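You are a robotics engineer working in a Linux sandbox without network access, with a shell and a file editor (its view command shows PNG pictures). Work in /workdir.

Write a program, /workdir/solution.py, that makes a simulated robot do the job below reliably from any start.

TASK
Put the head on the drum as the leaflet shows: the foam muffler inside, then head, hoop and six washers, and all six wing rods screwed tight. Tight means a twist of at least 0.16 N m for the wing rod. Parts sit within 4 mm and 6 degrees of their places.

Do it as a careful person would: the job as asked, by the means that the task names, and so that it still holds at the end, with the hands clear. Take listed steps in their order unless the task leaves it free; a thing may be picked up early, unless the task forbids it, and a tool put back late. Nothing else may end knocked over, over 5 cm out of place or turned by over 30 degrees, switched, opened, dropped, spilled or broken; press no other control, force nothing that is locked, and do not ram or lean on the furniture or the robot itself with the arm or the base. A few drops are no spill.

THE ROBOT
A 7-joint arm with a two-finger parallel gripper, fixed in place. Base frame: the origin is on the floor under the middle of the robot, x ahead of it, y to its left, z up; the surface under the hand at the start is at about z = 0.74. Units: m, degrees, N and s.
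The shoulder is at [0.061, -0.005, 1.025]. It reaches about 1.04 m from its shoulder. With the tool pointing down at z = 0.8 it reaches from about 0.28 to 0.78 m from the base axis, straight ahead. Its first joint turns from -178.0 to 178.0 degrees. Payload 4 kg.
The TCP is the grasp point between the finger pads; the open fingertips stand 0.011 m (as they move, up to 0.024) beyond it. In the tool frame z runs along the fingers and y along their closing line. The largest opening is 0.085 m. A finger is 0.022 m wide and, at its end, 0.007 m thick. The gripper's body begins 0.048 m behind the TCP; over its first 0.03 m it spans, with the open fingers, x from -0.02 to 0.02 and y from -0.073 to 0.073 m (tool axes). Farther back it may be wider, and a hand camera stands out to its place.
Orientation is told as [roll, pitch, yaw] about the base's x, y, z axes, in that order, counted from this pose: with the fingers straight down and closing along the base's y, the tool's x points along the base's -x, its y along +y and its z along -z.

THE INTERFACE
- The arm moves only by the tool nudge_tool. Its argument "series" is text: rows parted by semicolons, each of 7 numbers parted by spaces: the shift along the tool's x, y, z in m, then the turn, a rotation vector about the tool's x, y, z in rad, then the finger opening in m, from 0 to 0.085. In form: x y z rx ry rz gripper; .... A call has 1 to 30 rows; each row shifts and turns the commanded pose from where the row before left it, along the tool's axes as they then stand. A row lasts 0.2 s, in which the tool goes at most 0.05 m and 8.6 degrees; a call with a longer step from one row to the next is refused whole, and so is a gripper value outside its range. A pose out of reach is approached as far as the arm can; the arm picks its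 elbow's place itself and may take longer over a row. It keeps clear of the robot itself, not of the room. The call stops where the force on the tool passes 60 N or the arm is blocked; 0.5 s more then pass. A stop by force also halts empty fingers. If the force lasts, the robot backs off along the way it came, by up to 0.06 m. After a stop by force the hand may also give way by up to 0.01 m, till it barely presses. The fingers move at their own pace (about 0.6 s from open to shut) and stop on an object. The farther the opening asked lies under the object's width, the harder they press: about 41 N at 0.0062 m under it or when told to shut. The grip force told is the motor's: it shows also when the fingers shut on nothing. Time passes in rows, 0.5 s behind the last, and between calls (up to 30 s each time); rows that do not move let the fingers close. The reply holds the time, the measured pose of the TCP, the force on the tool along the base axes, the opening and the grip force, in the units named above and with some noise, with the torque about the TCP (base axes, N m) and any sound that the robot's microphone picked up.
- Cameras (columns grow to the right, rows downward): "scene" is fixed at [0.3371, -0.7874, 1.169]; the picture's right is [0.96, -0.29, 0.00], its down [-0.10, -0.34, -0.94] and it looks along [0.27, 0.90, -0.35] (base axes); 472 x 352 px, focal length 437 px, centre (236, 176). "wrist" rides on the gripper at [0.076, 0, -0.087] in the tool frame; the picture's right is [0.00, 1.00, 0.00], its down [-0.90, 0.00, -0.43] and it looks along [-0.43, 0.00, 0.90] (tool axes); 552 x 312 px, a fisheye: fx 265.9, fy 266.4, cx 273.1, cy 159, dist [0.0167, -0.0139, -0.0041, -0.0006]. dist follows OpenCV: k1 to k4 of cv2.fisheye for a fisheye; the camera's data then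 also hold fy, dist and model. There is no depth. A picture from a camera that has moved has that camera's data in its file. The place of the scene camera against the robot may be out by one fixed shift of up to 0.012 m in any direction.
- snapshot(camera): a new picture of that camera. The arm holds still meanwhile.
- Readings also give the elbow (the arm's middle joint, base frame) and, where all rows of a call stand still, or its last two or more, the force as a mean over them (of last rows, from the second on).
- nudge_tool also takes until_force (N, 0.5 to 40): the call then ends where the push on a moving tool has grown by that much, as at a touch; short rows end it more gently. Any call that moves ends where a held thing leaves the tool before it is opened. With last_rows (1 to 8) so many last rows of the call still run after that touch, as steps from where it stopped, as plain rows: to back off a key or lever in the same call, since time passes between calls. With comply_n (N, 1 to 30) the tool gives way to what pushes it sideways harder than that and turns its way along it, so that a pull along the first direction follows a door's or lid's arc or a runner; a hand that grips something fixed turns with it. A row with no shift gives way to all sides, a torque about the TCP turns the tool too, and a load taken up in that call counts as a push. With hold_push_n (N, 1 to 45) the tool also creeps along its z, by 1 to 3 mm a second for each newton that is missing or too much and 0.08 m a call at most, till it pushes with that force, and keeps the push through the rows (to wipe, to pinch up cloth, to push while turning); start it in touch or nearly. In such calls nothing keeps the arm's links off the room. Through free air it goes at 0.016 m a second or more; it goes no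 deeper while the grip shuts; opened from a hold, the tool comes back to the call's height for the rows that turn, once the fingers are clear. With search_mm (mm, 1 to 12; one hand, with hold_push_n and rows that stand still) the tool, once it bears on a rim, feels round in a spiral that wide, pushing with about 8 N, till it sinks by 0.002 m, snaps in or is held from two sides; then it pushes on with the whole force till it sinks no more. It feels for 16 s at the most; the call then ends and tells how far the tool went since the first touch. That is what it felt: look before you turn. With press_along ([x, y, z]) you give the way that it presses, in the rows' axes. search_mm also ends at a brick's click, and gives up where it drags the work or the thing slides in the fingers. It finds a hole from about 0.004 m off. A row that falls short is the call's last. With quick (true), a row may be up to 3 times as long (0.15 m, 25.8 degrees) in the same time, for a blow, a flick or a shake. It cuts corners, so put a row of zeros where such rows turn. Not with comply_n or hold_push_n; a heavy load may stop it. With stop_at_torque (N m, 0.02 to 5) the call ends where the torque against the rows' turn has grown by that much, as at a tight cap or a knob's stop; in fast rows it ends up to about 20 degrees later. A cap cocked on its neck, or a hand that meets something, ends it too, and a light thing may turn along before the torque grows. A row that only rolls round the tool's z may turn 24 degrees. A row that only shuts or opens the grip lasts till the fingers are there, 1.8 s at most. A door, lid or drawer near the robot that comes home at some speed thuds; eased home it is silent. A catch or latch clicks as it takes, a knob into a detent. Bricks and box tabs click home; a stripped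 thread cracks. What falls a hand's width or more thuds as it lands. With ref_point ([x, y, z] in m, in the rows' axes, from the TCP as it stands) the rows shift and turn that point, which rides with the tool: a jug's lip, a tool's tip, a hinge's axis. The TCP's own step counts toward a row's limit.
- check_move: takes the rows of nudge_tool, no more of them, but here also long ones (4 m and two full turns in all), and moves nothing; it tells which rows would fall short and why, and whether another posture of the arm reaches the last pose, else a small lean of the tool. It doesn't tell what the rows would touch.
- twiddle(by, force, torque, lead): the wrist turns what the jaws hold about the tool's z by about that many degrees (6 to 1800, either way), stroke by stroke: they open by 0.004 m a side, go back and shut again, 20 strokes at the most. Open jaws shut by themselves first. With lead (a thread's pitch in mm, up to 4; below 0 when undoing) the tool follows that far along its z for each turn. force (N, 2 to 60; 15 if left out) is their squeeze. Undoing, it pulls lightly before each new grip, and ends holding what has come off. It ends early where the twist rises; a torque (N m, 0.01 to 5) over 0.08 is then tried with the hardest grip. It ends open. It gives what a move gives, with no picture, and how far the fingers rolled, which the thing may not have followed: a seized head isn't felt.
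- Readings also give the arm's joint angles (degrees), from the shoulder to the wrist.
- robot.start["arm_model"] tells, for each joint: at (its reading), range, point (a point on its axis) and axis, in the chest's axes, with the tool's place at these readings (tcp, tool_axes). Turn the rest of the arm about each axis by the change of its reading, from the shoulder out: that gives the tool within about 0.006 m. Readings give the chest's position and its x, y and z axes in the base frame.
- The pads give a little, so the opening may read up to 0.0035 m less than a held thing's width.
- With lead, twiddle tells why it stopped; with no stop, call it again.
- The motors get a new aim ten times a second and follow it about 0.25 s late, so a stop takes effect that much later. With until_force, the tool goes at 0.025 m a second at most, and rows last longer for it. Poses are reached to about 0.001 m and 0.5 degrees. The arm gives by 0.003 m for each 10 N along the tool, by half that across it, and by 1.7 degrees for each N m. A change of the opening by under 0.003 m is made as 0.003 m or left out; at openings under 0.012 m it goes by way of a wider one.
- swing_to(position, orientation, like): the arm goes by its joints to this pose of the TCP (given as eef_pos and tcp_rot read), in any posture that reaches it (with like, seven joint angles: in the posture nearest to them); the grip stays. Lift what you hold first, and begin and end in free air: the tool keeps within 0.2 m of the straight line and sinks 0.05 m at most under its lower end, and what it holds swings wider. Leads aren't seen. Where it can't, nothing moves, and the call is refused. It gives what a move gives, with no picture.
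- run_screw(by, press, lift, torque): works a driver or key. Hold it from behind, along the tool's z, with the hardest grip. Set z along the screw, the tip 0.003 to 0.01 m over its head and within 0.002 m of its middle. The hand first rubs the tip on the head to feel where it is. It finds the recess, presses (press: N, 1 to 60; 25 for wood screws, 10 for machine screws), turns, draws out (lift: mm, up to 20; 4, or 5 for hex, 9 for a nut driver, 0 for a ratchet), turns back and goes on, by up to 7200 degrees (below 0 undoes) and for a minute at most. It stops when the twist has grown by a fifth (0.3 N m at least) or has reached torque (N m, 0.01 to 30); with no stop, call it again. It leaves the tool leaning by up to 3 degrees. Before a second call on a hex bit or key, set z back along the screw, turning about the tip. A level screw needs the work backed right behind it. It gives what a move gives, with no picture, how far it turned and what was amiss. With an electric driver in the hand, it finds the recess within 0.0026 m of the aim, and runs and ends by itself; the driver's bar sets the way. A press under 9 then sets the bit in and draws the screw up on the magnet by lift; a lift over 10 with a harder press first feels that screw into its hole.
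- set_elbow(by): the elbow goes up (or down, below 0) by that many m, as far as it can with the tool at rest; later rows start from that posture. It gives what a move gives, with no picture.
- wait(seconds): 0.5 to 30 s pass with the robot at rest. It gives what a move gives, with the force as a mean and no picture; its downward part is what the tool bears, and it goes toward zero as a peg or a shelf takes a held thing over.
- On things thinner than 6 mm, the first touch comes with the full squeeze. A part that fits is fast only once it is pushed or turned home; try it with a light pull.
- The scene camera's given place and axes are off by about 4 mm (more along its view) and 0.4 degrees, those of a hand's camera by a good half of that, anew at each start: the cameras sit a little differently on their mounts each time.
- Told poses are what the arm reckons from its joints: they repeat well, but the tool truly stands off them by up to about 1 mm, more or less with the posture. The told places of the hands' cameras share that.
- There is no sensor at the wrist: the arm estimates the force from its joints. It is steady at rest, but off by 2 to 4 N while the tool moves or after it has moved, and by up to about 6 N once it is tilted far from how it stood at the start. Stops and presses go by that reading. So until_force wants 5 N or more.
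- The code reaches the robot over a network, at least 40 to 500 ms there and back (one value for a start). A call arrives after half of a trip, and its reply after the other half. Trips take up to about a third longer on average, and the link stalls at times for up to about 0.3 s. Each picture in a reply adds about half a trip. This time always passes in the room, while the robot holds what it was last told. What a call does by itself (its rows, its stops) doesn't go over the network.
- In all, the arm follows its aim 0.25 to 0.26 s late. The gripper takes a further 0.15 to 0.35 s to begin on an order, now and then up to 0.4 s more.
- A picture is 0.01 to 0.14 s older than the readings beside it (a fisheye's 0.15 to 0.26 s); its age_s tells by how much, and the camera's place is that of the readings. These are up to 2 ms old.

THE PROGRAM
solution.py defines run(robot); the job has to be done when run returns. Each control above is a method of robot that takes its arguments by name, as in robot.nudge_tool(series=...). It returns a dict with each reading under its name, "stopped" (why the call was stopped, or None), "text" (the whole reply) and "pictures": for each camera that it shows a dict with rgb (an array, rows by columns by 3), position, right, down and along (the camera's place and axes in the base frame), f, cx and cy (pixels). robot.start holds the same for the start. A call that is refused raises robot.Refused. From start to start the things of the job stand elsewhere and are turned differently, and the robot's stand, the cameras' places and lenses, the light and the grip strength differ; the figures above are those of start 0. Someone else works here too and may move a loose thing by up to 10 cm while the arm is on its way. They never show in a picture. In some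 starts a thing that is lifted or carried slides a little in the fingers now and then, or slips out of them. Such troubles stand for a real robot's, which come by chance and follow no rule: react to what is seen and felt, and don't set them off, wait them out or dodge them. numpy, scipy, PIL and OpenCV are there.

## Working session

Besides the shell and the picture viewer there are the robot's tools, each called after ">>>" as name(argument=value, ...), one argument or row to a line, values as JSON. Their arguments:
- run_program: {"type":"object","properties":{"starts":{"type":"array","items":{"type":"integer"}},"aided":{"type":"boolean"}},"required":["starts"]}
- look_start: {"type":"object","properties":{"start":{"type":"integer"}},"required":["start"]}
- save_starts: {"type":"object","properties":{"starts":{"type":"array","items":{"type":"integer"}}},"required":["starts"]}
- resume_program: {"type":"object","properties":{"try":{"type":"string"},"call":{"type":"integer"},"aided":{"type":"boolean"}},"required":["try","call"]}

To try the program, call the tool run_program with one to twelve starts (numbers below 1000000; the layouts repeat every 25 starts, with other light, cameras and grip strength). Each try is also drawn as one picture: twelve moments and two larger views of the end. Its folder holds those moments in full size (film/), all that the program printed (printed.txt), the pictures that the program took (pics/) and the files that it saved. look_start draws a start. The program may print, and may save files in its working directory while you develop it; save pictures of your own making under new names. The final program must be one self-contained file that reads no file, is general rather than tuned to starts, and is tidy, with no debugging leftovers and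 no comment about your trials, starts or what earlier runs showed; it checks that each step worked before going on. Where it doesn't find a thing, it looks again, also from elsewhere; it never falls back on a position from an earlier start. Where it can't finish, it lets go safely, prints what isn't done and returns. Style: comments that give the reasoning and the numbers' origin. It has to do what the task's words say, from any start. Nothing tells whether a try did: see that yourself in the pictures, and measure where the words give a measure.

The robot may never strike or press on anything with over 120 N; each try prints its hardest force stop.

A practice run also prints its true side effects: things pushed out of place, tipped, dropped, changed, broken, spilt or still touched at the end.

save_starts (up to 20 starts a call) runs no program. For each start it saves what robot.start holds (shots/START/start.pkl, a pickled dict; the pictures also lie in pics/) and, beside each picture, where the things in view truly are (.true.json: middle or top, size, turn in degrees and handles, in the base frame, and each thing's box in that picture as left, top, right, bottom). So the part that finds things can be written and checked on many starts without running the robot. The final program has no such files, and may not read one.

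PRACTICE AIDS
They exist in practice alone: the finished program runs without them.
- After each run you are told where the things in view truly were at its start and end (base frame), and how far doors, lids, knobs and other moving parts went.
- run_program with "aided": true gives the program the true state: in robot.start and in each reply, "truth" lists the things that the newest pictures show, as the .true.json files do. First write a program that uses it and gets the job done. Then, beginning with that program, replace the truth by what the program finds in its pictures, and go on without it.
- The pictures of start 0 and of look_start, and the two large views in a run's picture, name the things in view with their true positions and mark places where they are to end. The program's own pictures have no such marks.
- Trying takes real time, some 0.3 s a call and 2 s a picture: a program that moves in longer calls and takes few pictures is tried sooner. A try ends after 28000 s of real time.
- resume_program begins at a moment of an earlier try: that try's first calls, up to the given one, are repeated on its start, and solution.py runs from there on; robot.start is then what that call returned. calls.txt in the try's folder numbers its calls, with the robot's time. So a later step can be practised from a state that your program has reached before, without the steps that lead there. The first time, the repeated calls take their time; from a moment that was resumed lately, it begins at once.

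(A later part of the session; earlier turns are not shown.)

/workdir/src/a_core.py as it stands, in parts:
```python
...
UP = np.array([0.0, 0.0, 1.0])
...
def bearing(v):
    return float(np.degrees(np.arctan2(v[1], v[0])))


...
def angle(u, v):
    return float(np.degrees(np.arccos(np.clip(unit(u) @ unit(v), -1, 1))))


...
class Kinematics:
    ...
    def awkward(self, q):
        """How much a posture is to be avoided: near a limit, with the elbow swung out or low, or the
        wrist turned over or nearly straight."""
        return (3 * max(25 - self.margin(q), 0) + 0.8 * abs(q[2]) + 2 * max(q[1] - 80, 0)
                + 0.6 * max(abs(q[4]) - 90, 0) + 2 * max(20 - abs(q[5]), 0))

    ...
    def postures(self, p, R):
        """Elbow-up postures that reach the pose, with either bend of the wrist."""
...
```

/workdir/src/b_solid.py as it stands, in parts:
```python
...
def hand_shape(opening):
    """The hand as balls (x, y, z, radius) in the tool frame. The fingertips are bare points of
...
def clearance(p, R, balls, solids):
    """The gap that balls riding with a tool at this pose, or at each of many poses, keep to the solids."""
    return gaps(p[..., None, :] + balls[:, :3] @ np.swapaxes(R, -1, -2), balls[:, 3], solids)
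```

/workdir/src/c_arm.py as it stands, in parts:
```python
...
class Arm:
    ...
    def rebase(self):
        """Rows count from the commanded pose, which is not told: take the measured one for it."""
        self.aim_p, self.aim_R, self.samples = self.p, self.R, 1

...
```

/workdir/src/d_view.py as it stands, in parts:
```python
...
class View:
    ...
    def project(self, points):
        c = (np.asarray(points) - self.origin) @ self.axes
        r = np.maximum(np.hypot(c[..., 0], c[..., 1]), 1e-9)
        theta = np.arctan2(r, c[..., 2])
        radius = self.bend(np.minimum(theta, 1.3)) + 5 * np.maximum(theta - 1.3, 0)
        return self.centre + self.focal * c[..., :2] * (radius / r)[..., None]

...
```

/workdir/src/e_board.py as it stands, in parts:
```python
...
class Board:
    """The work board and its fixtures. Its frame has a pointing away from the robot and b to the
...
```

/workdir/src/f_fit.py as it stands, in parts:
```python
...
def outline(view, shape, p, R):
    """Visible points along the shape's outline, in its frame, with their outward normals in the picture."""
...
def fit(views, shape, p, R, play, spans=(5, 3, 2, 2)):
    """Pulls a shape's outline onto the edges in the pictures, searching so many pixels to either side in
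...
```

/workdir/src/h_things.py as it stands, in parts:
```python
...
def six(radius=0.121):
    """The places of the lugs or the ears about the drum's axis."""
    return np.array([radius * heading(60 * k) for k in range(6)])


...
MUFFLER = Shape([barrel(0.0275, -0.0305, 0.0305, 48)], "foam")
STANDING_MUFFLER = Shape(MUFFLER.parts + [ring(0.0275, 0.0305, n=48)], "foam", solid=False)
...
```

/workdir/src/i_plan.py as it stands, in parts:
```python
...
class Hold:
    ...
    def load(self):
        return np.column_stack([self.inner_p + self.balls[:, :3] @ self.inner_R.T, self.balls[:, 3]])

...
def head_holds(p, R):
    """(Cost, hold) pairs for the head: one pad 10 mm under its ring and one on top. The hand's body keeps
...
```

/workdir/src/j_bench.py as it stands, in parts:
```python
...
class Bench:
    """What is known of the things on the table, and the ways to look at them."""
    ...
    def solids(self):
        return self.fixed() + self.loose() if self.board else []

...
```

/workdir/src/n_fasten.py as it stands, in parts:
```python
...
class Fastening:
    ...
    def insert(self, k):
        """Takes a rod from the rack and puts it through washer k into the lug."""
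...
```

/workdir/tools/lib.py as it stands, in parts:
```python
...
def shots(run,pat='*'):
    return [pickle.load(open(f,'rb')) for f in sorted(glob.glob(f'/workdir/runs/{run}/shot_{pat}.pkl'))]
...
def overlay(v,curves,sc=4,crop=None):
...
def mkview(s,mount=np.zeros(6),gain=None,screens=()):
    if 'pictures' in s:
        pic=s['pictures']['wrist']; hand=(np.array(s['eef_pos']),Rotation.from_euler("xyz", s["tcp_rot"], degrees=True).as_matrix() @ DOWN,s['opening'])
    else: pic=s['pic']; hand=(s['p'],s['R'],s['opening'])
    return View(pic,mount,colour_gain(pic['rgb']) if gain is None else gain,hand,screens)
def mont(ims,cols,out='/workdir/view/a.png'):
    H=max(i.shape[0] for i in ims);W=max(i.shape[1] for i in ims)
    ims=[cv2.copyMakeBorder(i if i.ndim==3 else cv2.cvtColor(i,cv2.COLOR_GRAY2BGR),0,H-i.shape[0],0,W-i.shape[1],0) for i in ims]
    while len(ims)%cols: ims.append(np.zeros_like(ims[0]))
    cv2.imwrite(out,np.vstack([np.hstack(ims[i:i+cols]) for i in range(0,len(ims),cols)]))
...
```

View /workdir/runs/023_start121/film.png

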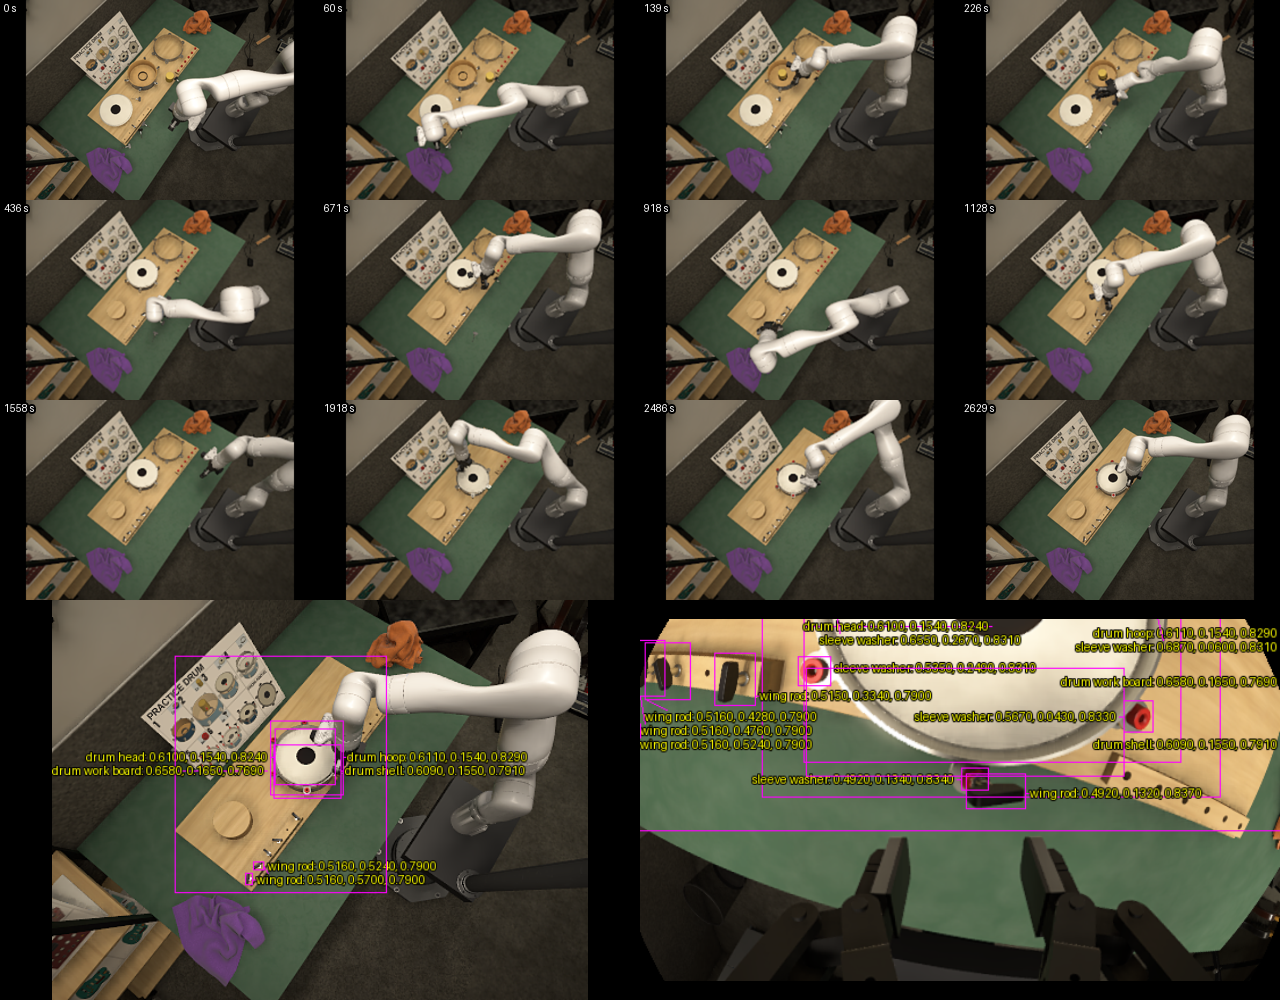

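```bash
cd /workdir && cat tools/lib.py; cat src/d_view.py src/f_fit.py; ls runs/023_start121 | head -5
```

```text
import pickle,glob,sys,json
for f in sorted(glob.glob('/workdir/src/*.py'))+['/workdir/exp/hooks.py']: exec(compile(open(f).read(),f,'exec'))
LOG=print
np.set_printoptions(precision=4,suppress=True,linewidth=170)
def shots(run,pat='*'):
    return [pickle.load(open(f,'rb')) for f in sorted(glob.glob(f'/workdir/runs/{run}/shot_{pat}.pkl'))]
def circle(c,r,n=90):
    t=np.linspace(0,2*np.pi,n); return np.array(c)+r*np.stack([np.cos(t),np.sin(t),0*t],1)
def overlay(v,curves,sc=4,crop=None):
    im=cv2.resize(np.clip(v.rgb,0,255).astype(np.uint8),None,fx=sc,fy=sc,interpolation=cv2.INTER_CUBIC)[:,:,::-1].copy()
    cols=[(0,255,0),(255,0,255),(255,255,0),(0,0,255),(255,0,0),(0,255,255)]
    for i,c in enumerate(curves):
        u=(v.project(c)+0.5)*sc-0.5
        for x,y in u:
            if abs(x)<1e4 and abs(y)<1e4: cv2.circle(im,(int(x*16),int(y*16)),16,cols[i%6],-1,cv2.LINE_AA,4)
    if crop is not None:
        x,y,w,h=crop; x=int(np.clip(x-w/2,0,v.width-w)); y=int(np.clip(y-h/2,0,v.height-h))
        im=im[y*sc:(y+h)*sc,x*sc:(x+w)*sc]
    return im
def layout(s):
    th={}
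    for cam in ['scene','wrist']:
        for t in json.load(open(f'/workdir/shots/{s%25}/pics/000_{cam}.true.json'))['things']:
            th[(t['name'],tuple(t['centre']))]=t
    th=list(th.values()); yaw={5:45,6:-45}.get(s%25,0)
    sh=[t for t in th if any(n in t['name'] for n in ('shell','hoop','head'))][0]
    off=[0.035,0] if 'shell' in sh['name'] else [0.025,-0.295] if 'hoop' in sh['name'] else [0.022,0.295]
    return at(sh['centre'],0)-turn(UP,yaw)@[*off,0],yaw,th

def mkview(s,mount=np.zeros(6),gain=None,screens=()):
    if 'pictures' in s:
        pic=s['pictures']['wrist']; hand=(np.array(s['eef_pos']),Rotation.from_euler("xyz", s["tcp_rot"], degrees=True).as_matrix() @ DOWN,s['opening'])
    else: pic=s['pic']; hand=(s['p'],s['R'],s['opening'])
    return View(pic,mount,colour_gain(pic['rgb']) if gain is None else gain,hand,screens)
def mont(ims,cols,out='/workdir/view/a.png'):
    H=max(i.shape[0] for i in ims);W=max(i.shape[1] for i in ims)
    ims=[cv2.copyMakeBorder(i if i.ndim==3 else cv2.cvtColor(i,cv2.COLOR_GRAY2BGR),0,H-i.shape[0],0,W-i.shape[1],0) for i in ims]
    while len(ims)%cols: ims.append(np.zeros_like(ims[0]))
    cv2.imwrite(out,np.vstack([np.hstack(ims[i:i+cols]) for i in range(0,len(ims),cols)]))
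def u8(x,lo=0,hi=1): return np.clip((x-lo)/(hi-lo)*255,0,255).astype(np.uint8)
def bgr(v): return np.clip(v.rgb,0,255).astype(np.uint8)[:,:,::-1].copy()


# ---------------------------------------------------------------------------- pictures

class View:
    """A picture of the hand's fisheye camera. `mount` is what is known of the camera's seat error,
    a shift (m) and a turn (rad) in its own axes; `gain` takes out the colour cast; `hand` is the
    tool's pose and opening; `screens` are solids that hide what is behind them."""

    def __init__(self, picture, mount, gain, hand, screens=()):
        self.rgb = np.asarray(picture["rgb"], np.float32) * np.float32(gain)
        self.height, self.width = self.rgb.shape[:2]
        told = np.column_stack([picture["right"], picture["down"], picture["along"]])
        self.told_axes = Rotation.from_matrix(told).as_matrix()
        self.told_origin = np.array(picture["position"], float)
        self.focal = np.array([picture["f"], picture.get("fy", picture["f"])])
        self.centre = np.array([picture["cx"], picture["cy"]])
        self.k = np.array(picture["dist"], float)
        self.seat(mount)
        self.screens = screens
        self.free = self.clear_of_hand(*hand)
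        self.smooth = cv2.GaussianBlur(self.rgb, (0, 0), 0.7)
        # Logarithms make colours and contrasts the same in light and shade; the 8 tames the noise in the dark.
        self.log = np.log(self.smooth + 8)
        self.warm = self.log[..., 0] - self.log[..., 1]
        self.blue = self.log[..., 2] - self.log[..., 1]

    def clear_of_hand(self, p, R, opening):
        """The pixels that show neither the fingers nor the lens's black corners."""
        rows, columns = np.mgrid[:self.height, :self.width]
        off_axis = np.hypot(columns - self.centre[0], rows - self.centre[1]) / self.focal[0]
        free = (off_axis < 1.08).astype(np.uint8)
        balls = hand_shape(round(opening, 3))
        for side in (-1, 1):
            finger = balls[(side * balls[:, 1] > opening / 2 - 1e-3) & (balls[:, 2] > -0.06)]
            for part in (finger[finger[:, 3] == 0], finger[finger[:, 2] < tip_reach(opening) - 0.037]):
                outline = cv2.convexHull(self.project(p + part[:, :3] @ R.T).astype(np.int32))
                cv2.fillConvexPoly(free, outline, 0)
        return cv2.erode(free, np.ones((13, 13)), borderValue=0).astype(np.float32)

    def seat(self, mount):
        self.origin = self.told_origin + self.told_axes @ mount[:3]
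        self.axes = self.told_axes @ Rotation.from_rotvec(mount[3:6]).as_matrix()

    def bend(self, theta):
        t = theta * theta
        return theta * (1 + t * (self.k[0] + t * (self.k[1] + t * (self.k[2] + t * self.k[3]))))

    def project(self, points):
        c = (np.asarray(points) - self.origin) @ self.axes
        r = np.maximum(np.hypot(c[..., 0], c[..., 1]), 1e-9)
        theta = np.arctan2(r, c[..., 2])
        radius = self.bend(np.minimum(theta, 1.3)) + 5 * np.maximum(theta - 1.3, 0)
        return self.centre + self.focal * c[..., :2] * (radius / r)[..., None]

    def rays(self, pixels):
        m = (np.asarray(pixels, float) - self.centre) / self.focal
        radius = np.maximum(np.hypot(m[..., 0], m[..., 1]), 1e-9)
        theta = radius.copy()
        for _ in range(6):
            theta = np.minimum(theta + radius - self.bend(theta), 1.4)
        c = np.concatenate([m * (np.sin(theta) / radius)[..., None], np.cos(theta)[..., None]], -1)
        return c @ self.axes.T

    def on_level(self, pixels, z):
        d = self.rays(pixels)
        return self.origin + d * ((z - self.origin[2]) / np.minimum(d[..., 2], -1e-3))[..., None]

    def sample(self, image, pixels):
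        """The image's values at these pixels, interpolated; zero outside."""
        flat = np.asarray(pixels, np.float32).reshape(-1, 2)
        padded = np.zeros((len(flat) // 1000 + 1, 1000, 2), np.float32)     # OpenCV wants a picture's shape
        padded.reshape(-1, 2)[:len(flat)] = flat
        values = cv2.remap(np.asarray(image, np.float32), padded, None, cv2.INTER_LINEAR)
        return values.reshape(-1, *image.shape[2:])[:len(flat)].reshape(np.shape(pixels)[:-1] + image.shape[2:])

    @cached_property
    def depth(self):
        """How far off each pixel's sight line meets a screen, as far as 1 m; 0 where the hand is."""
        rows, columns = np.mgrid[:self.height:2, :self.width:2] + 0.5
        rays = self.rays(np.dstack([columns, rows]))
        depth = np.min([np.ones(rows.shape)] + [solid.entry(self.origin, rays) for solid in self.screens], 0)
        return np.float32(depth).repeat(2, 0).repeat(2, 1)[:self.height, :self.width] * self.free

    def shows(self, points, pixels):
        """Which of the points are in the picture, and hidden neither by the hand nor by a screen."""
        return np.linalg.norm(points - self.origin, axis=-1) < self.sample(self.depth, pixels) + 0.004

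    # Colour classes, as log(red / green) and log(blue / green) after the cast is taken out:
    # table -0.21, -0.24; wood 0.18, -0.35; foam 0.13, -0.65; washers 0.9, -0.2; shirt 0.6, -0.5.
    @cached_property
    def red(self):
        return np.minimum(self.warm + self.blue, 0.45) * (self.blue < 0.2)

    @cached_property
    def dark(self):
        return -self.log[..., 1]

    @cached_property
    def greyness(self):
        """Zero for the table, for wood and for their blends; 0.3 for black, white and steel."""
        return self.blue + 0.316 + 0.244 * self.warm

    @cached_property
    def steel(self):
        return np.clip((self.greyness - 0.13) / 0.1, -1, 1)

    @cached_property
    def foam(self):
        yellow = np.minimum((-self.blue - 1.3 * self.warm - 0.25) / 0.15, (self.warm + 0.06) / 0.06)
        return np.clip(yellow, 0, 1)

    @cached_property
    def cloth(self):
        return np.float32(self.warm > 0.42)

    @cached_property
    def rod(self):
        """How much each pixel looks like part of a wing rod (0 to 1): greyer than the ground about it, as
        black as only a wing is, or a thin warm streak, the steel shank, on the green table."""
        grey = self.greyness
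        ground = np.float32((self.green() | self.wood()) & (self.free > 0) & (grey < 0.16))
        usual = cv2.GaussianBlur(grey * ground, (0, 0), 12) / (cv2.GaussianBlur(ground, (0, 0), 12) + 1e-4)
        value = self.smooth.max(2)
        light = np.median(value[ground > 0]) if ground.any() else 100
        dent = cv2.morphologyEx(self.log[..., 1], cv2.MORPH_BLACKHAT, np.ones((29, 29)))
        black = np.minimum((dent - 0.3) / 0.4, (0.45 - value / light) / 0.15)
        behind = cv2.morphologyEx(self.warm, cv2.MORPH_OPEN, np.ones((13, 13)))
        streak = (self.warm - behind - 0.06) / 0.12 * (behind < -0.08)
        rod = np.clip(np.max([(grey - usual - 0.03) / 0.12, black, streak], 0), 0, 1)
        # Anything too wide for a wing is something else: the drum head, a cloth, the floor.
        wide = cv2.morphologyEx(cv2.blur(rod, (5, 5)), cv2.MORPH_OPEN, np.ones((45, 45)))
        return np.clip(rod - cv2.dilate(wide, np.ones((9, 9))), 0, 1) * (self.blue < 0.2) * (self.warm < 0.45)

    def green(self):
        return (self.warm < -0.08) & (self.blue < -0.08)

    def wood(self):
        return (self.warm > 0.05) & (self.warm < 0.36) & (self.blue < -0.18) & (self.blue > -0.52)


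def colour_gain(rgb):
    """Channel gains that give the green table its usual colour."""
    pixels = cv2.blur(np.asarray(rgb, np.float32), (5, 5)).reshape(-1, 3)
    table = pixels[(pixels[:, 1] > 1.1 * pixels[:, [0, 2]].max(1)) & (pixels[:, 1] > 60)]
    if len(table) < 2000:
        return np.ones(3)
    return np.array([0.795, 1.0, 0.77]) / np.median(table / table[:, 1:2], axis=0)


# ---------------------------------------------------------------------------- fitting shapes to pictures

def ring(radius, z=0.0, centre=(0.0, 0.0), n=24):
    t = np.arange(n) * 2 * np.pi / n
    return np.column_stack([centre[0] + radius * np.cos(t), centre[1] + radius * np.sin(t), np.full(n, z)])


def barrel(radius, low, high, n=24):
    return np.vstack([ring(radius, low, n=n), ring(radius, high, n=n)])


class Shape:
    """What a thing looks like: convex parts in its own frame, and the paint (a channel of View) that is
    high on it. Of a solid only the common outline of the parts shows, else each part's own; outlines
    nearer to its axis than `core` are left out."""

    def __init__(self, parts, paint=None, solid=True, core=0.0):
        self.parts, self.paint, self.solid, self.core = parts, paint, solid, core


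def outline(view, shape, p, R):
    """Visible points along the shape's outline, in its frame, with their outward normals in the picture."""
    hulls, points, normals, owner = [], [], [], []
    for k, part in enumerate(shape.parts):
        pixels = view.project(p + part @ R.T)
        order = cv2.convexHull(pixels.astype(np.float32), returnPoints=False).ravel()
        order = np.append(order, order[0])
        sides = np.diff(pixels[order], axis=0)
        lengths = np.hypot(*sides.T) + 1e-9
        outward = sides[:, ::-1] * [1, -1] / lengths[:, None]
        hulls.append((outward, (outward * pixels[order[:-1]]).sum(1)))
        walked = np.cumsum(lengths)
        marks = np.linspace(0, walked[-1], int(np.clip(walked[-1] / 2.5, 8, 120)), endpoint=False)
        i = np.searchsorted(walked, marks, side="right")
        back = ((walked[i] - marks) / lengths[i])[:, None]
        points.append(part[order[i]] * back + part[order[i + 1]] * (1 - back))
        normals.append(outward[i])
        owner.append(np.full(len(i), k))
    points, normals, owner = np.vstack(points), np.vstack(normals), np.concatenate(owner)
    world = p + points @ R.T
    pixels = view.project(world)
    keep = view.shows(world, pixels) & (np.hypot(points[:, 0], points[:, 1]) >= shape.core)
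    if shape.solid:
        for k, (outward, offsets) in enumerate(hulls):
            keep &= (owner == k) | (((pixels + 1.5 * normals) @ outward.T - offsets).max(1) > 0)
    return points[keep], normals[keep]


def edges_near(view, paint, pixels, normals, span):
    """For each outline point, how far out along its normal the clearest edge lies, and how clear it is
    (0 to 1). A paint is a channel that is high inside the body; without one, any change of colour counts."""
    steps = np.arange(-span - 1, span + 1.1, 0.5)
    profile = view.sample(getattr(view, paint or "smooth"), pixels[:, None] + normals[:, None] * steps[:, None])
    drop = profile[:, :-4] - profile[:, 4:]
    if paint:
        drop = np.maximum(drop, 0)
    else:
        drop = np.linalg.norm(drop, axis=-1) / (profile.mean((1, 2))[:, None] + 20)
    steps = steps[2:-2]
    peaks = np.zeros(drop.shape, bool)
    peaks[:, 1:-1] = (drop[:, 1:-1] >= drop[:, :-2]) & (drop[:, 1:-1] > drop[:, 2:])
    merit = peaks * drop / (drop + 0.25) * np.exp(-0.5 * (steps / span) ** 2)
    i, rows = np.clip(merit.argmax(1), 1, len(steps) - 2), np.arange(len(drop))
    before, top, after = drop[rows, i - 1], drop[rows, i], drop[rows, i + 1]
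    fine = 0.25 * (after - before) / np.maximum(2 * top - before - after, 1e-6)
    return steps[i] + np.clip(fine, -0.25, 0.25), peaks[rows, i] * np.clip(top / 0.15 - 0.4, 0, 1)


def fit(views, shape, p, R, play, spans=(5, 3, 2, 2)):
    """Pulls a shape's outline onto the edges in the pictures, searching so many pixels to either side in
    each round. The paint tells which edge is meant, but misplaces it by a pixel, so the narrow rounds do
    without. `play` is how far the guess may be out along and about the base axes (m, degrees; 0 holds it).
    Gives the pose and the share of the visible outline that lies on an edge."""
    scale = np.r_[play[:3], np.radians(play[3:])]
    x, share = np.zeros(6), 0.0

    def pose(x):
        return p + x[:3] * scale[:3], Rotation.from_rotvec(x[3:] * scale[3:]).as_matrix() @ R

    for span in spans:
        here, axes = pose(x)
        slopes, misses, clear = [], [], []
        for view in views:
            points, normals = outline(view, shape, here, axes)
            if not len(points):
                continue
            arms = points @ axes.T
            pixels = view.project(here + arms)
            miss, clearness = edges_near(view, shape.paint if span > 2 else None, pixels, normals, span)
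            push = np.stack([((view.project(here + arms + 1e-4 * e) - pixels) * normals).sum(1) / 1e-4
                             for e in np.eye(3)], 1)
            slopes.append(np.hstack([push, np.cross(arms, push)]) * scale)
            misses.append(miss)
            clear.append(clearness)
        if sum(map(len, misses)) < 8:
            return p, R, 0.0
        J, miss, clear = np.vstack(slopes), np.concatenate(misses), np.concatenate(clear)
        step = np.zeros(6)
        for width in span * np.array([2.0, 0.8, 0.5, 0.35, 0.3]):
            # Neighbouring points err together, so each counts as if it were a few pixels unsure.
            weight = 0.3 * clear / (1 + ((miss - J @ step) / width) ** 2) ** 2
            step = np.linalg.solve(J.T @ (J * weight[:, None]) + np.eye(6), J.T @ (weight * miss) - x)
        x = x + step
        share = np.mean(clear * (np.abs(miss - J @ step) < 1))
    return (*pose(x), share)


def seek(views, paint, marks, guess, reach, yaws, lifts):
    """Slides, turns and lifts a pattern of marks (x, y, z, weight) within reach of the guess to where it
    gathers most paint."""
    steps = np.arange(-reach, reach + 0.001, 0.003)
    grid = guess + np.array([(x, y, z) for x in steps for y in steps for z in lifts])
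    images = [cv2.GaussianBlur(getattr(view, paint), (0, 0), 1.5) * view.free for view in views]
    scores = np.zeros((len(yaws), len(grid)))
    for score, yaw in zip(scores, yaws):
        points = grid[:, None] + marks[:, :3] @ turn(UP, yaw).T
        for view, image in zip(views, images):
            score += view.sample(image, view.project(points)) @ marks[:, 3]
    k, i = np.unravel_index(np.argmax(scores), scores.shape)
    return grid[i], turn(UP, yaws[k])


def votes(views, images, points):
    """The mean of the images over the pictures that show each point. Near pictures count more, and one
    picture alone is held in doubt."""
    total, weights = np.zeros(len(points)), np.zeros(len(points))
    for view, image in zip(views, images):
        pixels = view.project(points)
        weight = view.shows(points, pixels) * 0.06 / ((points - view.origin) ** 2).sum(1)
        total += weight * view.sample(image, pixels)
        weights += weight
    return total / (weights + 1)


def peaks(points, scores, least, apart):
    """The best-scoring points, no two nearer than `apart`."""
    points = points[scores > least][np.argsort(-scores[scores > least])]
    found = []
    while len(points):
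        found.append(points[0])
        points = points[np.linalg.norm(points - points[0], axis=1) > apart]
    return found
calls.txt
film
film.png
log.txt
pics
```

```bash
cd /workdir && cat > /tmp/e1.py <<'E'
import sys; sys.path.insert(0,'/workdir/tools')
from lib import *
ims=[]
for run,ns in (('023_start121',[282,285,286,289,294,297,298,301,303,305]),('023_start102',[260,263,272,275,276,279,283,285,287,271]),('023_start105',[300,303,304,307,312,315,316,319,320,323])):
    for n in ns:
        s=shots(run,'%03d'%n)[0]; v=mkview(s,s['mount'],s['gain'])
        c,R=s['hoop']; ears=c+six()@R.T; e=min(ears,key=lambda e:np.linalg.norm(e-v.origin))
        u=v.project(e); im=overlay(v,[],3,(u[0],u[1],50,50)); cv2.putText(im,str(n),(2,12),0,.45,(0,255,0)); ims.append(cv2.resize(im,None,fx=1.6,fy=1.6,interpolation=cv2.INTER_CUBIC))
mont(ims,6)
E
python3 /tmp/e1.py
```

```text
(no output)
```

View /workdir/view/a.png

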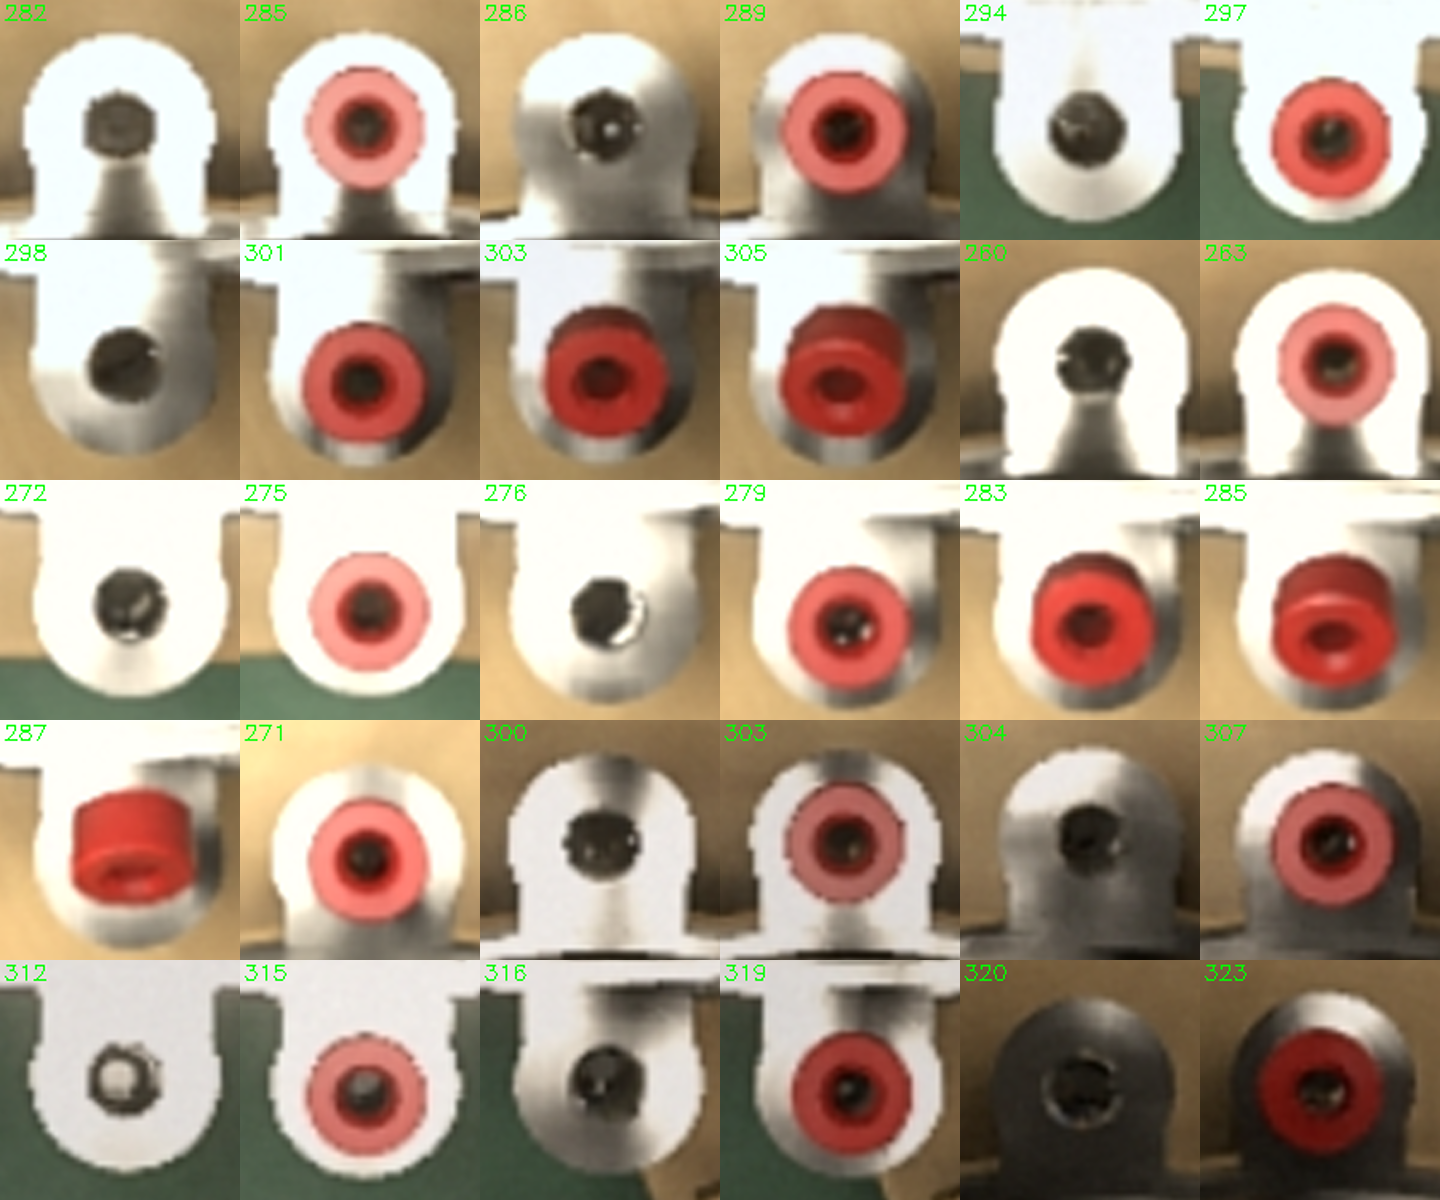

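```bash
cd /workdir && cat src/g_rods.py; grep -n -i -B2 -A1 'refus\|no way' runs/023_start105/calls.txt | cut -c1-260 | head -30; head -3 runs/023_start105/calls.txt | cut -c1-200
```

```text
# ---------------------------------------------------------------------------- finding the wing rods

class Rod:
    """A wing rod. Its frame sits in the middle of the wing, with z toward the tip and x along the wing.
    The wing is 32 x 7 mm and reaches from z = -7 to 9 mm, then come a neck, a collar and the shank."""
    TOP, COLLAR, TIP = -0.007, 0.023, 0.058
    SHAPE = Shape([np.array([(sx * x, sy * 0.0035, z) for sx in (-1, 1) for sy in (-1, 1) for x, z in
                             ((0.0145, -0.007), (0.016, -0.005), (0.016, 0.0035), (0.0145, 0.0055), (0.005, 0.009))]),
                   barrel(0.0038, 0.009, 0.02, 12), barrel(0.0063, 0.02, COLLAR, 12),
                   np.vstack([barrel(0.00225, COLLAR, 0.054, 12), ring(0.001, TIP, n=6)])], "rod")
    STEM_SHAPE = Shape(SHAPE.parts[2:], "rod")
    # Balls that fill the wing and the stem.
    WING = np.array([(x, y, z, 0.0015) for x in np.linspace(-0.0135, 0.0135, 6) for y in (-0.002, 0.002)
                     for z in (-0.005, -0.0005, 0.004)])
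    STEM = np.array([(0, 0, z, 0.004 if z < 0.023 else 0.00225) for z in np.linspace(0.011, 0.056, 16)])
    BALLS = np.vstack([WING, STEM])

    def __init__(self, p, R, hole=None, merit=0.0, share=0.0):
        self.p, self.R, self.hole, self.merit, self.share = p, R, hole, merit, share
        self.axis, self.tip = R[:, 2], p + R[:, 2] * self.TIP
        neck, collar = p + 0.007 * self.axis, p + self.COLLAR * self.axis
        self.solids = [Box(p, R, [0.016, 0.0035, 0.007]), Cylinder(neck, collar, 0.005),
                       Cylinder(collar, self.tip, 0.00225)]

    def polished(self, views, play):
        p, R, share = fit(views, self.SHAPE, self.p, self.R, play, spans=(3, 2, 2))
        return Rod(p, R, self.hole, self.merit, share)


def rod_merit(views, evidence, places, axes):
    """For rods at these poses: the area (mm2, as a mean over the pictures) of rod-like pixels that each
    would cover, less that of others."""
    points = places[:, None] + Rod.BALLS[:, :3] @ axes.transpose(0, 2, 1)
    n, merit = len(Rod.WING), np.zeros(len(places))
    for view, image in zip(views, evidence):
        sight = np.abs(unit(places.mean(0) - view.origin) @ axes)
        pixels = view.project(points)
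        values = view.sample(image, pixels) * view.shows(points, pixels)
        merit += values[:, :n].mean(1) * (sight @ [7 * 14, 32 * 14, 32 * 7])
        merit += values[:, n:] @ Rod.STEM[:, 3] * 6000 * np.sqrt(1.0001 - sight[:, 2] ** 2)
    return merit / len(views)


def loose_rod(views, evidence, spot, solids):
    """The rod that best fits the pictures with its wing near the spot: random tries, narrowed down in
    rounds about the best few of them. Cutting into a solid or floating costs merit."""
    rng = np.random.default_rng(0)
    axes = Rotation.random(1500, rng).as_matrix()
    axes = axes[(axes[:, 2, 2] < 0.5) & (spot[2] + Rod.TIP * axes[:, 2, 2] > TABLE - 0.008)]
    places = spot + rng.normal(0, 0.002, (len(axes), 3))
    for spread, kept in ((1, 24), (0.8, 16), (0.6, 10), (0.45, 6), (0.3, 4), (0.2, 3), (0.1, 2), (0, 1)):
        gap = clearance(places, axes, Rod.BALLS, solids)
        merit = rod_merit(views, evidence, places, axes) - 20000 * np.maximum(np.abs(gap) - 0.0015, 0)
        best = np.resize(np.argsort(-merit)[:kept], 300)
        size = spread * (np.arange(300) >= kept)[:, None] * rng.uniform(0.3, 1.2, (300, 1))
        places = places[best] + size * rng.normal(0, 0.003, (300, 3))
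        axes = axes[best] @ Rotation.from_rotvec(size * rng.normal(0, [0.12, 0.12, 0.5], (300, 3))).as_matrix()
    return Rod(places[0], axes[0], None, merit.max()).polished(views, [0.002] * 3 + [8] * 3)


def standing_rod(views, evidence, place, hole=None):
    """The upright rod that best fits the pictures with its wing at this place."""
    axes = np.array([frame(-UP, heading(yaw)) for yaw in range(0, 180, 5)])
    merit = rod_merit(views, evidence, np.tile(place, (len(axes), 1)), axes)
    return Rod(place, axes[merit.argmax()], hole, merit.max()).polished(views, [0.002, 0.002, 0, 0, 0, 8])


def rod_evidence(view):
    return (cv2.GaussianBlur(view.rod, (0, 0), 1.0) - 0.4) * view.free


def erase(view, image, rod):
    mask = np.zeros(image.shape, np.uint8)
    for part in Rod.SHAPE.parts:
        cv2.fillConvexPoly(mask, cv2.convexHull(view.project(rod.p + part @ rod.R.T).round().astype(np.int32)), 1)
    image[cv2.dilate(mask, np.ones((5, 5))) > 0] = 0


def seen_hole(view, hole):
    """Where an empty hole of the rack shows in the picture, if it does."""
    if angle(view.origin - hole, UP) < 35:
        p, _, share = fit([view], HOLE, hole, np.eye(3), [0.006, 0.006, 0, 0, 0, 0], (7, 4, 2, 2))
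        if share > 0.85 and view.sample(view.free, view.project(p + ring(0.005))).min() > 0.5:
            return p
    return None


def racked_rod(views, evidence, board, k):
    """The rod that stands in this hole of the rack, if any."""
    hole = board.rack_holes[k]
    place = hole + UP * Rod.COLLAR
    near = [i for i, view in enumerate(views) if all(view.shows(p, view.project(p)) for p in place + ring(0.008, n=4))]
    near = sorted(near, key=lambda i: np.linalg.norm(views[i].origin - place))[:4]
    if not near or any(seen_hole(views[i], hole) is not None for i in near):
        return None
    rod = standing_rod([views[i] for i in near], [evidence[i] for i in near], place, k)
    REJECT(rod, rod.merit > 25 and rod.share > 0.55)
    return rod if rod.merit > 25 and rod.share > 0.55 else None


def find_rods(views, board, corner, far_corner, others):
    """All rods whose wings are in this part of the board's frame and not in one of the other things."""
    evidence, rods = [rod_evidence(view) for view in views], []

    def note(rod):
        rods.append(rod)
        for view, image in zip(views, evidence):
            erase(view, image, rod)

    def blobs(points):
        return votes(views, [cv2.GaussianBlur(image, (0, 0), 3.5) for image in evidence], points)

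    for k, hole in enumerate(board.rack_holes):
        if np.all((corner < board.local(hole)[:2]) & (board.local(hole)[:2] < far_corner)):
            rod = racked_rod(views, evidence, board, k)
            if rod is not None:
                note(rod)
    solids = board.solids + others
    points = board.grid(corner, far_corner, 0.004, np.arange(TABLE + 0.004, 0.86, 0.005))
    # A wing is at most half its length off what it rests on, or a neck's length over the rack.
    gap = gaps(points[:, None], 0, board.solids)
    points = points[(gap > 0.002) & ((gap < 0.018) | (board.rack.distance(points) < 0.03))]
    points = points[gaps(points[:, None], 0, others) > 0.002]
    for spot in peaks(points, blobs(points), 0.05, 0.012)[:40]:
        near = [k for k, view in enumerate(views) if view.shows(spot, view.project(spot))]
        near = sorted(near, key=lambda k: np.linalg.norm(views[k].origin - spot))[:4]
        if len(near) < 2 or blobs(spot[None])[0] < 0.04:        # it was part of a rod found before
            continue
        rod = loose_rod([views[k] for k in near], [evidence[k] for k in near], spot, solids)
        REJECT(rod, rod.merit > 90 and rod.share > 0.42)
        if rod.merit > 90 and rod.share > 0.42:
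            note(rod)
    return rods
1 2.2 s nudge_tool
2 12.6 s swing_to
3 14.0 s nudge_tool
```

```bash
cd /workdir && cat > /tmp/e2.py <<'E'
import sys; sys.path.insert(0,'/workdir/tools')
from lib import *
ims=[]
for run,ns in (('023_start115',[20,21,22]),('023_start106',[20,21,22])):
    S=[shots(run,'%03d'%n)[0] for n in ns]; vs=[mkview(s,s['mount'],s['gain']) for s in S]
    t=[t for t in S[0]['truth'] if 'muffler' in t['name']][0]; p=np.array(t['centre'])
    for sh in (MUFFLER,STANDING_MUFFLER): print(fit(vs,sh,p,np.eye(3),[.003]*3+[5]*3,(3,2,2,2))[::2])
    for v in vs:
        u=v.project(p); pts,_=outline(v,MUFFLER,p,np.eye(3)); ims.append(overlay(v,[p+pts],3,(u[0],u[1],150,130)))
mont(ims,3)
E
python3 /tmp/e2.py
```

```text
(array([0.6926, 0.1654, 0.794 ]), np.float32(0.4810171))
(array([0.6925, 0.1654, 0.7941]), np.float32(0.49483332))
(array([ 0.6082, -0.4431,  0.794 ]), np.float32(0.4863946))
(array([ 0.6081, -0.4431,  0.7945]), np.float32(0.4776779))
```

View /workdir/view/a.png

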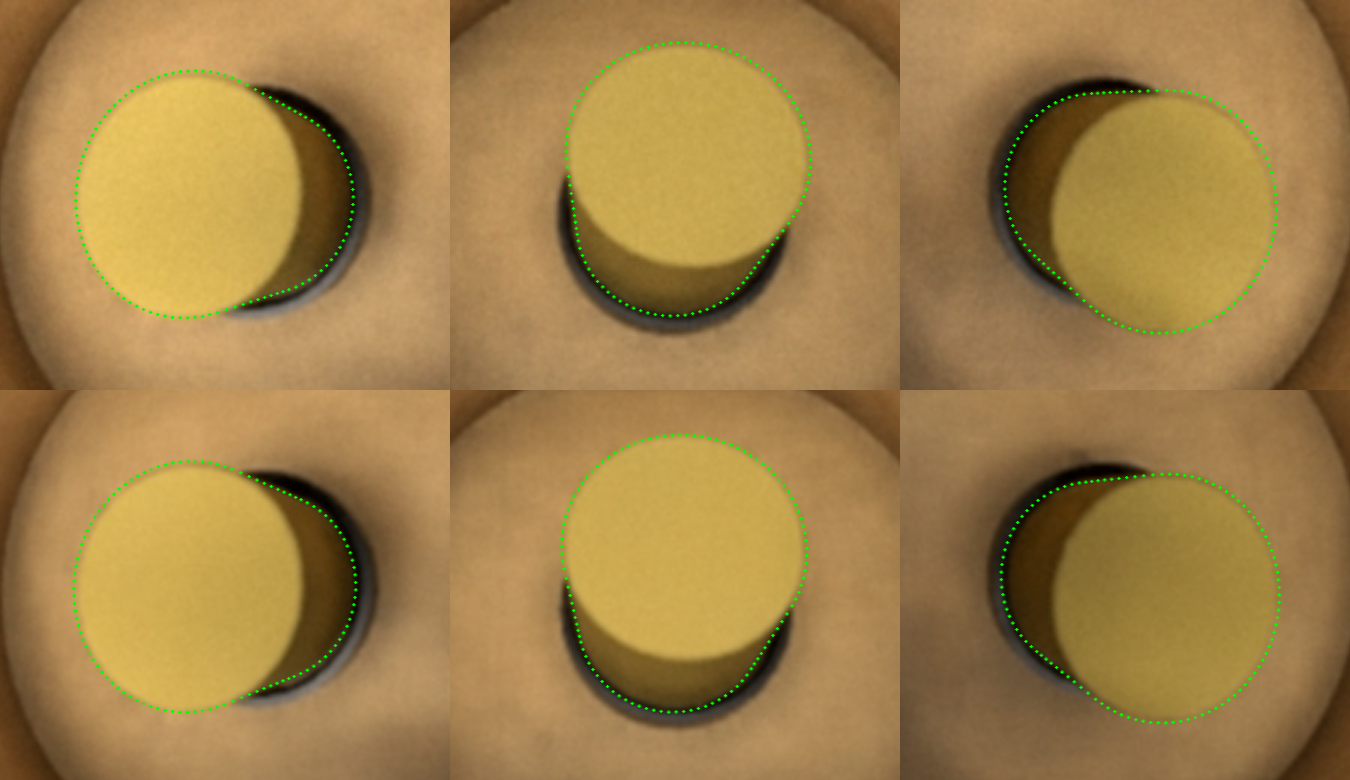

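```bash
cd /workdir && cat >> tools/lib.py <<'E'
class FakeRobot:
    class Refused(Exception): pass
    def __init__(s,start): s.start=pickle.load(open(f'/workdir/shots/{start%25}/start.pkl','rb'))
def bench_at(run,n):
    s=shots(run,'%03d'%n)[0]; b=Bench(FakeRobot(int(run.split('start')[1])))
    b.mount,b.gain=s['mount'],s['gain']; b.board=Board(*s['board'])
    b.shell,b.head,b.hoop,b.muffler=s['shell'],s['head'],s['hoop'],s['muffler']
    a=b.arm; a.p,a.R,a.q=s['p'],s['R'],s['q']; a.rebase()
    return b,s
E
cat > /tmp/e3.py <<'E'
import sys; sys.path.insert(0,'/workdir/tools')
from lib import *
b,s=bench_at('023_start121',24)
p,R=b.head; b.head=None; solids=b.solids()
for cost,h in head_holds(p,R):
    path=h.p+np.outer([0,.012,.025,.05],h.way)
    gs=[clearance(path,h.R,hand_shape(h.opening),[x]).min() for x in solids]; g=min(gs)
    ps=b.arm.postures(h.p,h.R)
    if g>-0.006 and ps: print('az %.0f dip %.0f camx %.1f gap %.4f by %d table %.4f'%(bearing(h.R[:,2]),90-angle(h.R[:,2],-UP),h.R[2,0],g,np.argmin(gs),clearance(path,h.R,hand_shape(h.opening),[]).min()),ps[0].round(),round(b.arm.kin.awkward(ps[0])))
E
python3 /tmp/e3.py; grep -n "dip\|def head" exp/*.py | head -20
```

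```text
az 48 dip 30 camx -0.0 gap -0.0059 by 1 table 0.0246 [ 26.  55.  -0. 114.  25. -50.  85.] 0
az 48 dip 30 camx -0.0 gap -0.0059 by 1 table 0.0246 [ 25.  55.  -0. 114.  25. -50. -95.] 0
az 52 dip 22 camx -0.0 gap -0.0005 by 0 table 0.0135 [ 21.  61.  -0. 114.  33. -63.  87.] 0
az 52 dip 30 camx -0.0 gap 0.0085 by 1 table 0.0246 [ 22.  55.  -0. 112.  35. -49.  82.] 0
az 52 dip 30 camx -0.0 gap -0.0026 by 5 table 0.0246 [ 22.  55.  -0. 112.  35. -49. -98.] 0
az 56 dip 22 camx -0.0 gap -0.0005 by 0 table 0.0135 [ 17.  61.  -0. 111.  41. -62.  84.] 0
az 56 dip 30 camx -0.0 gap 0.0106 by 0 table 0.0246 [ 19.  56.  -0. 109.  44. -48.  78.] 0
az 60 dip 22 camx -0.0 gap -0.0005 by 0 table 0.0135 [ 15.  62.  -0. 107.  49. -60.  81.] 0
az 60 dip 30 camx -0.0 gap 0.0106 by 0 table 0.0246 [ 16.  57.  -0. 106.  53. -48.  74.] 0
az 64 dip 22 camx -0.0 gap -0.0048 by 5 table 0.0135 [ 12.  62.  -0. 103.  58. -59.  76.] 0
az 64 dip 30 camx -0.0 gap 0.0049 by 5 table 0.0246 [ 14.  58.  -0. 102.  62. -48.  69.] 0
az 64 dip 30 camx -0.0 gap -0.0055 by 5 table 0.0246 [  14.   58.   -0.  102.   62.  -48. -111.] 0
exp/dev.py:25:def head_pose(c,z,az,phi,roll,t=0.004,w=0.018):
exp/e6.py:1:def head_pose(c,z,az,phi,roll,t=0.004,w=0.018):
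```

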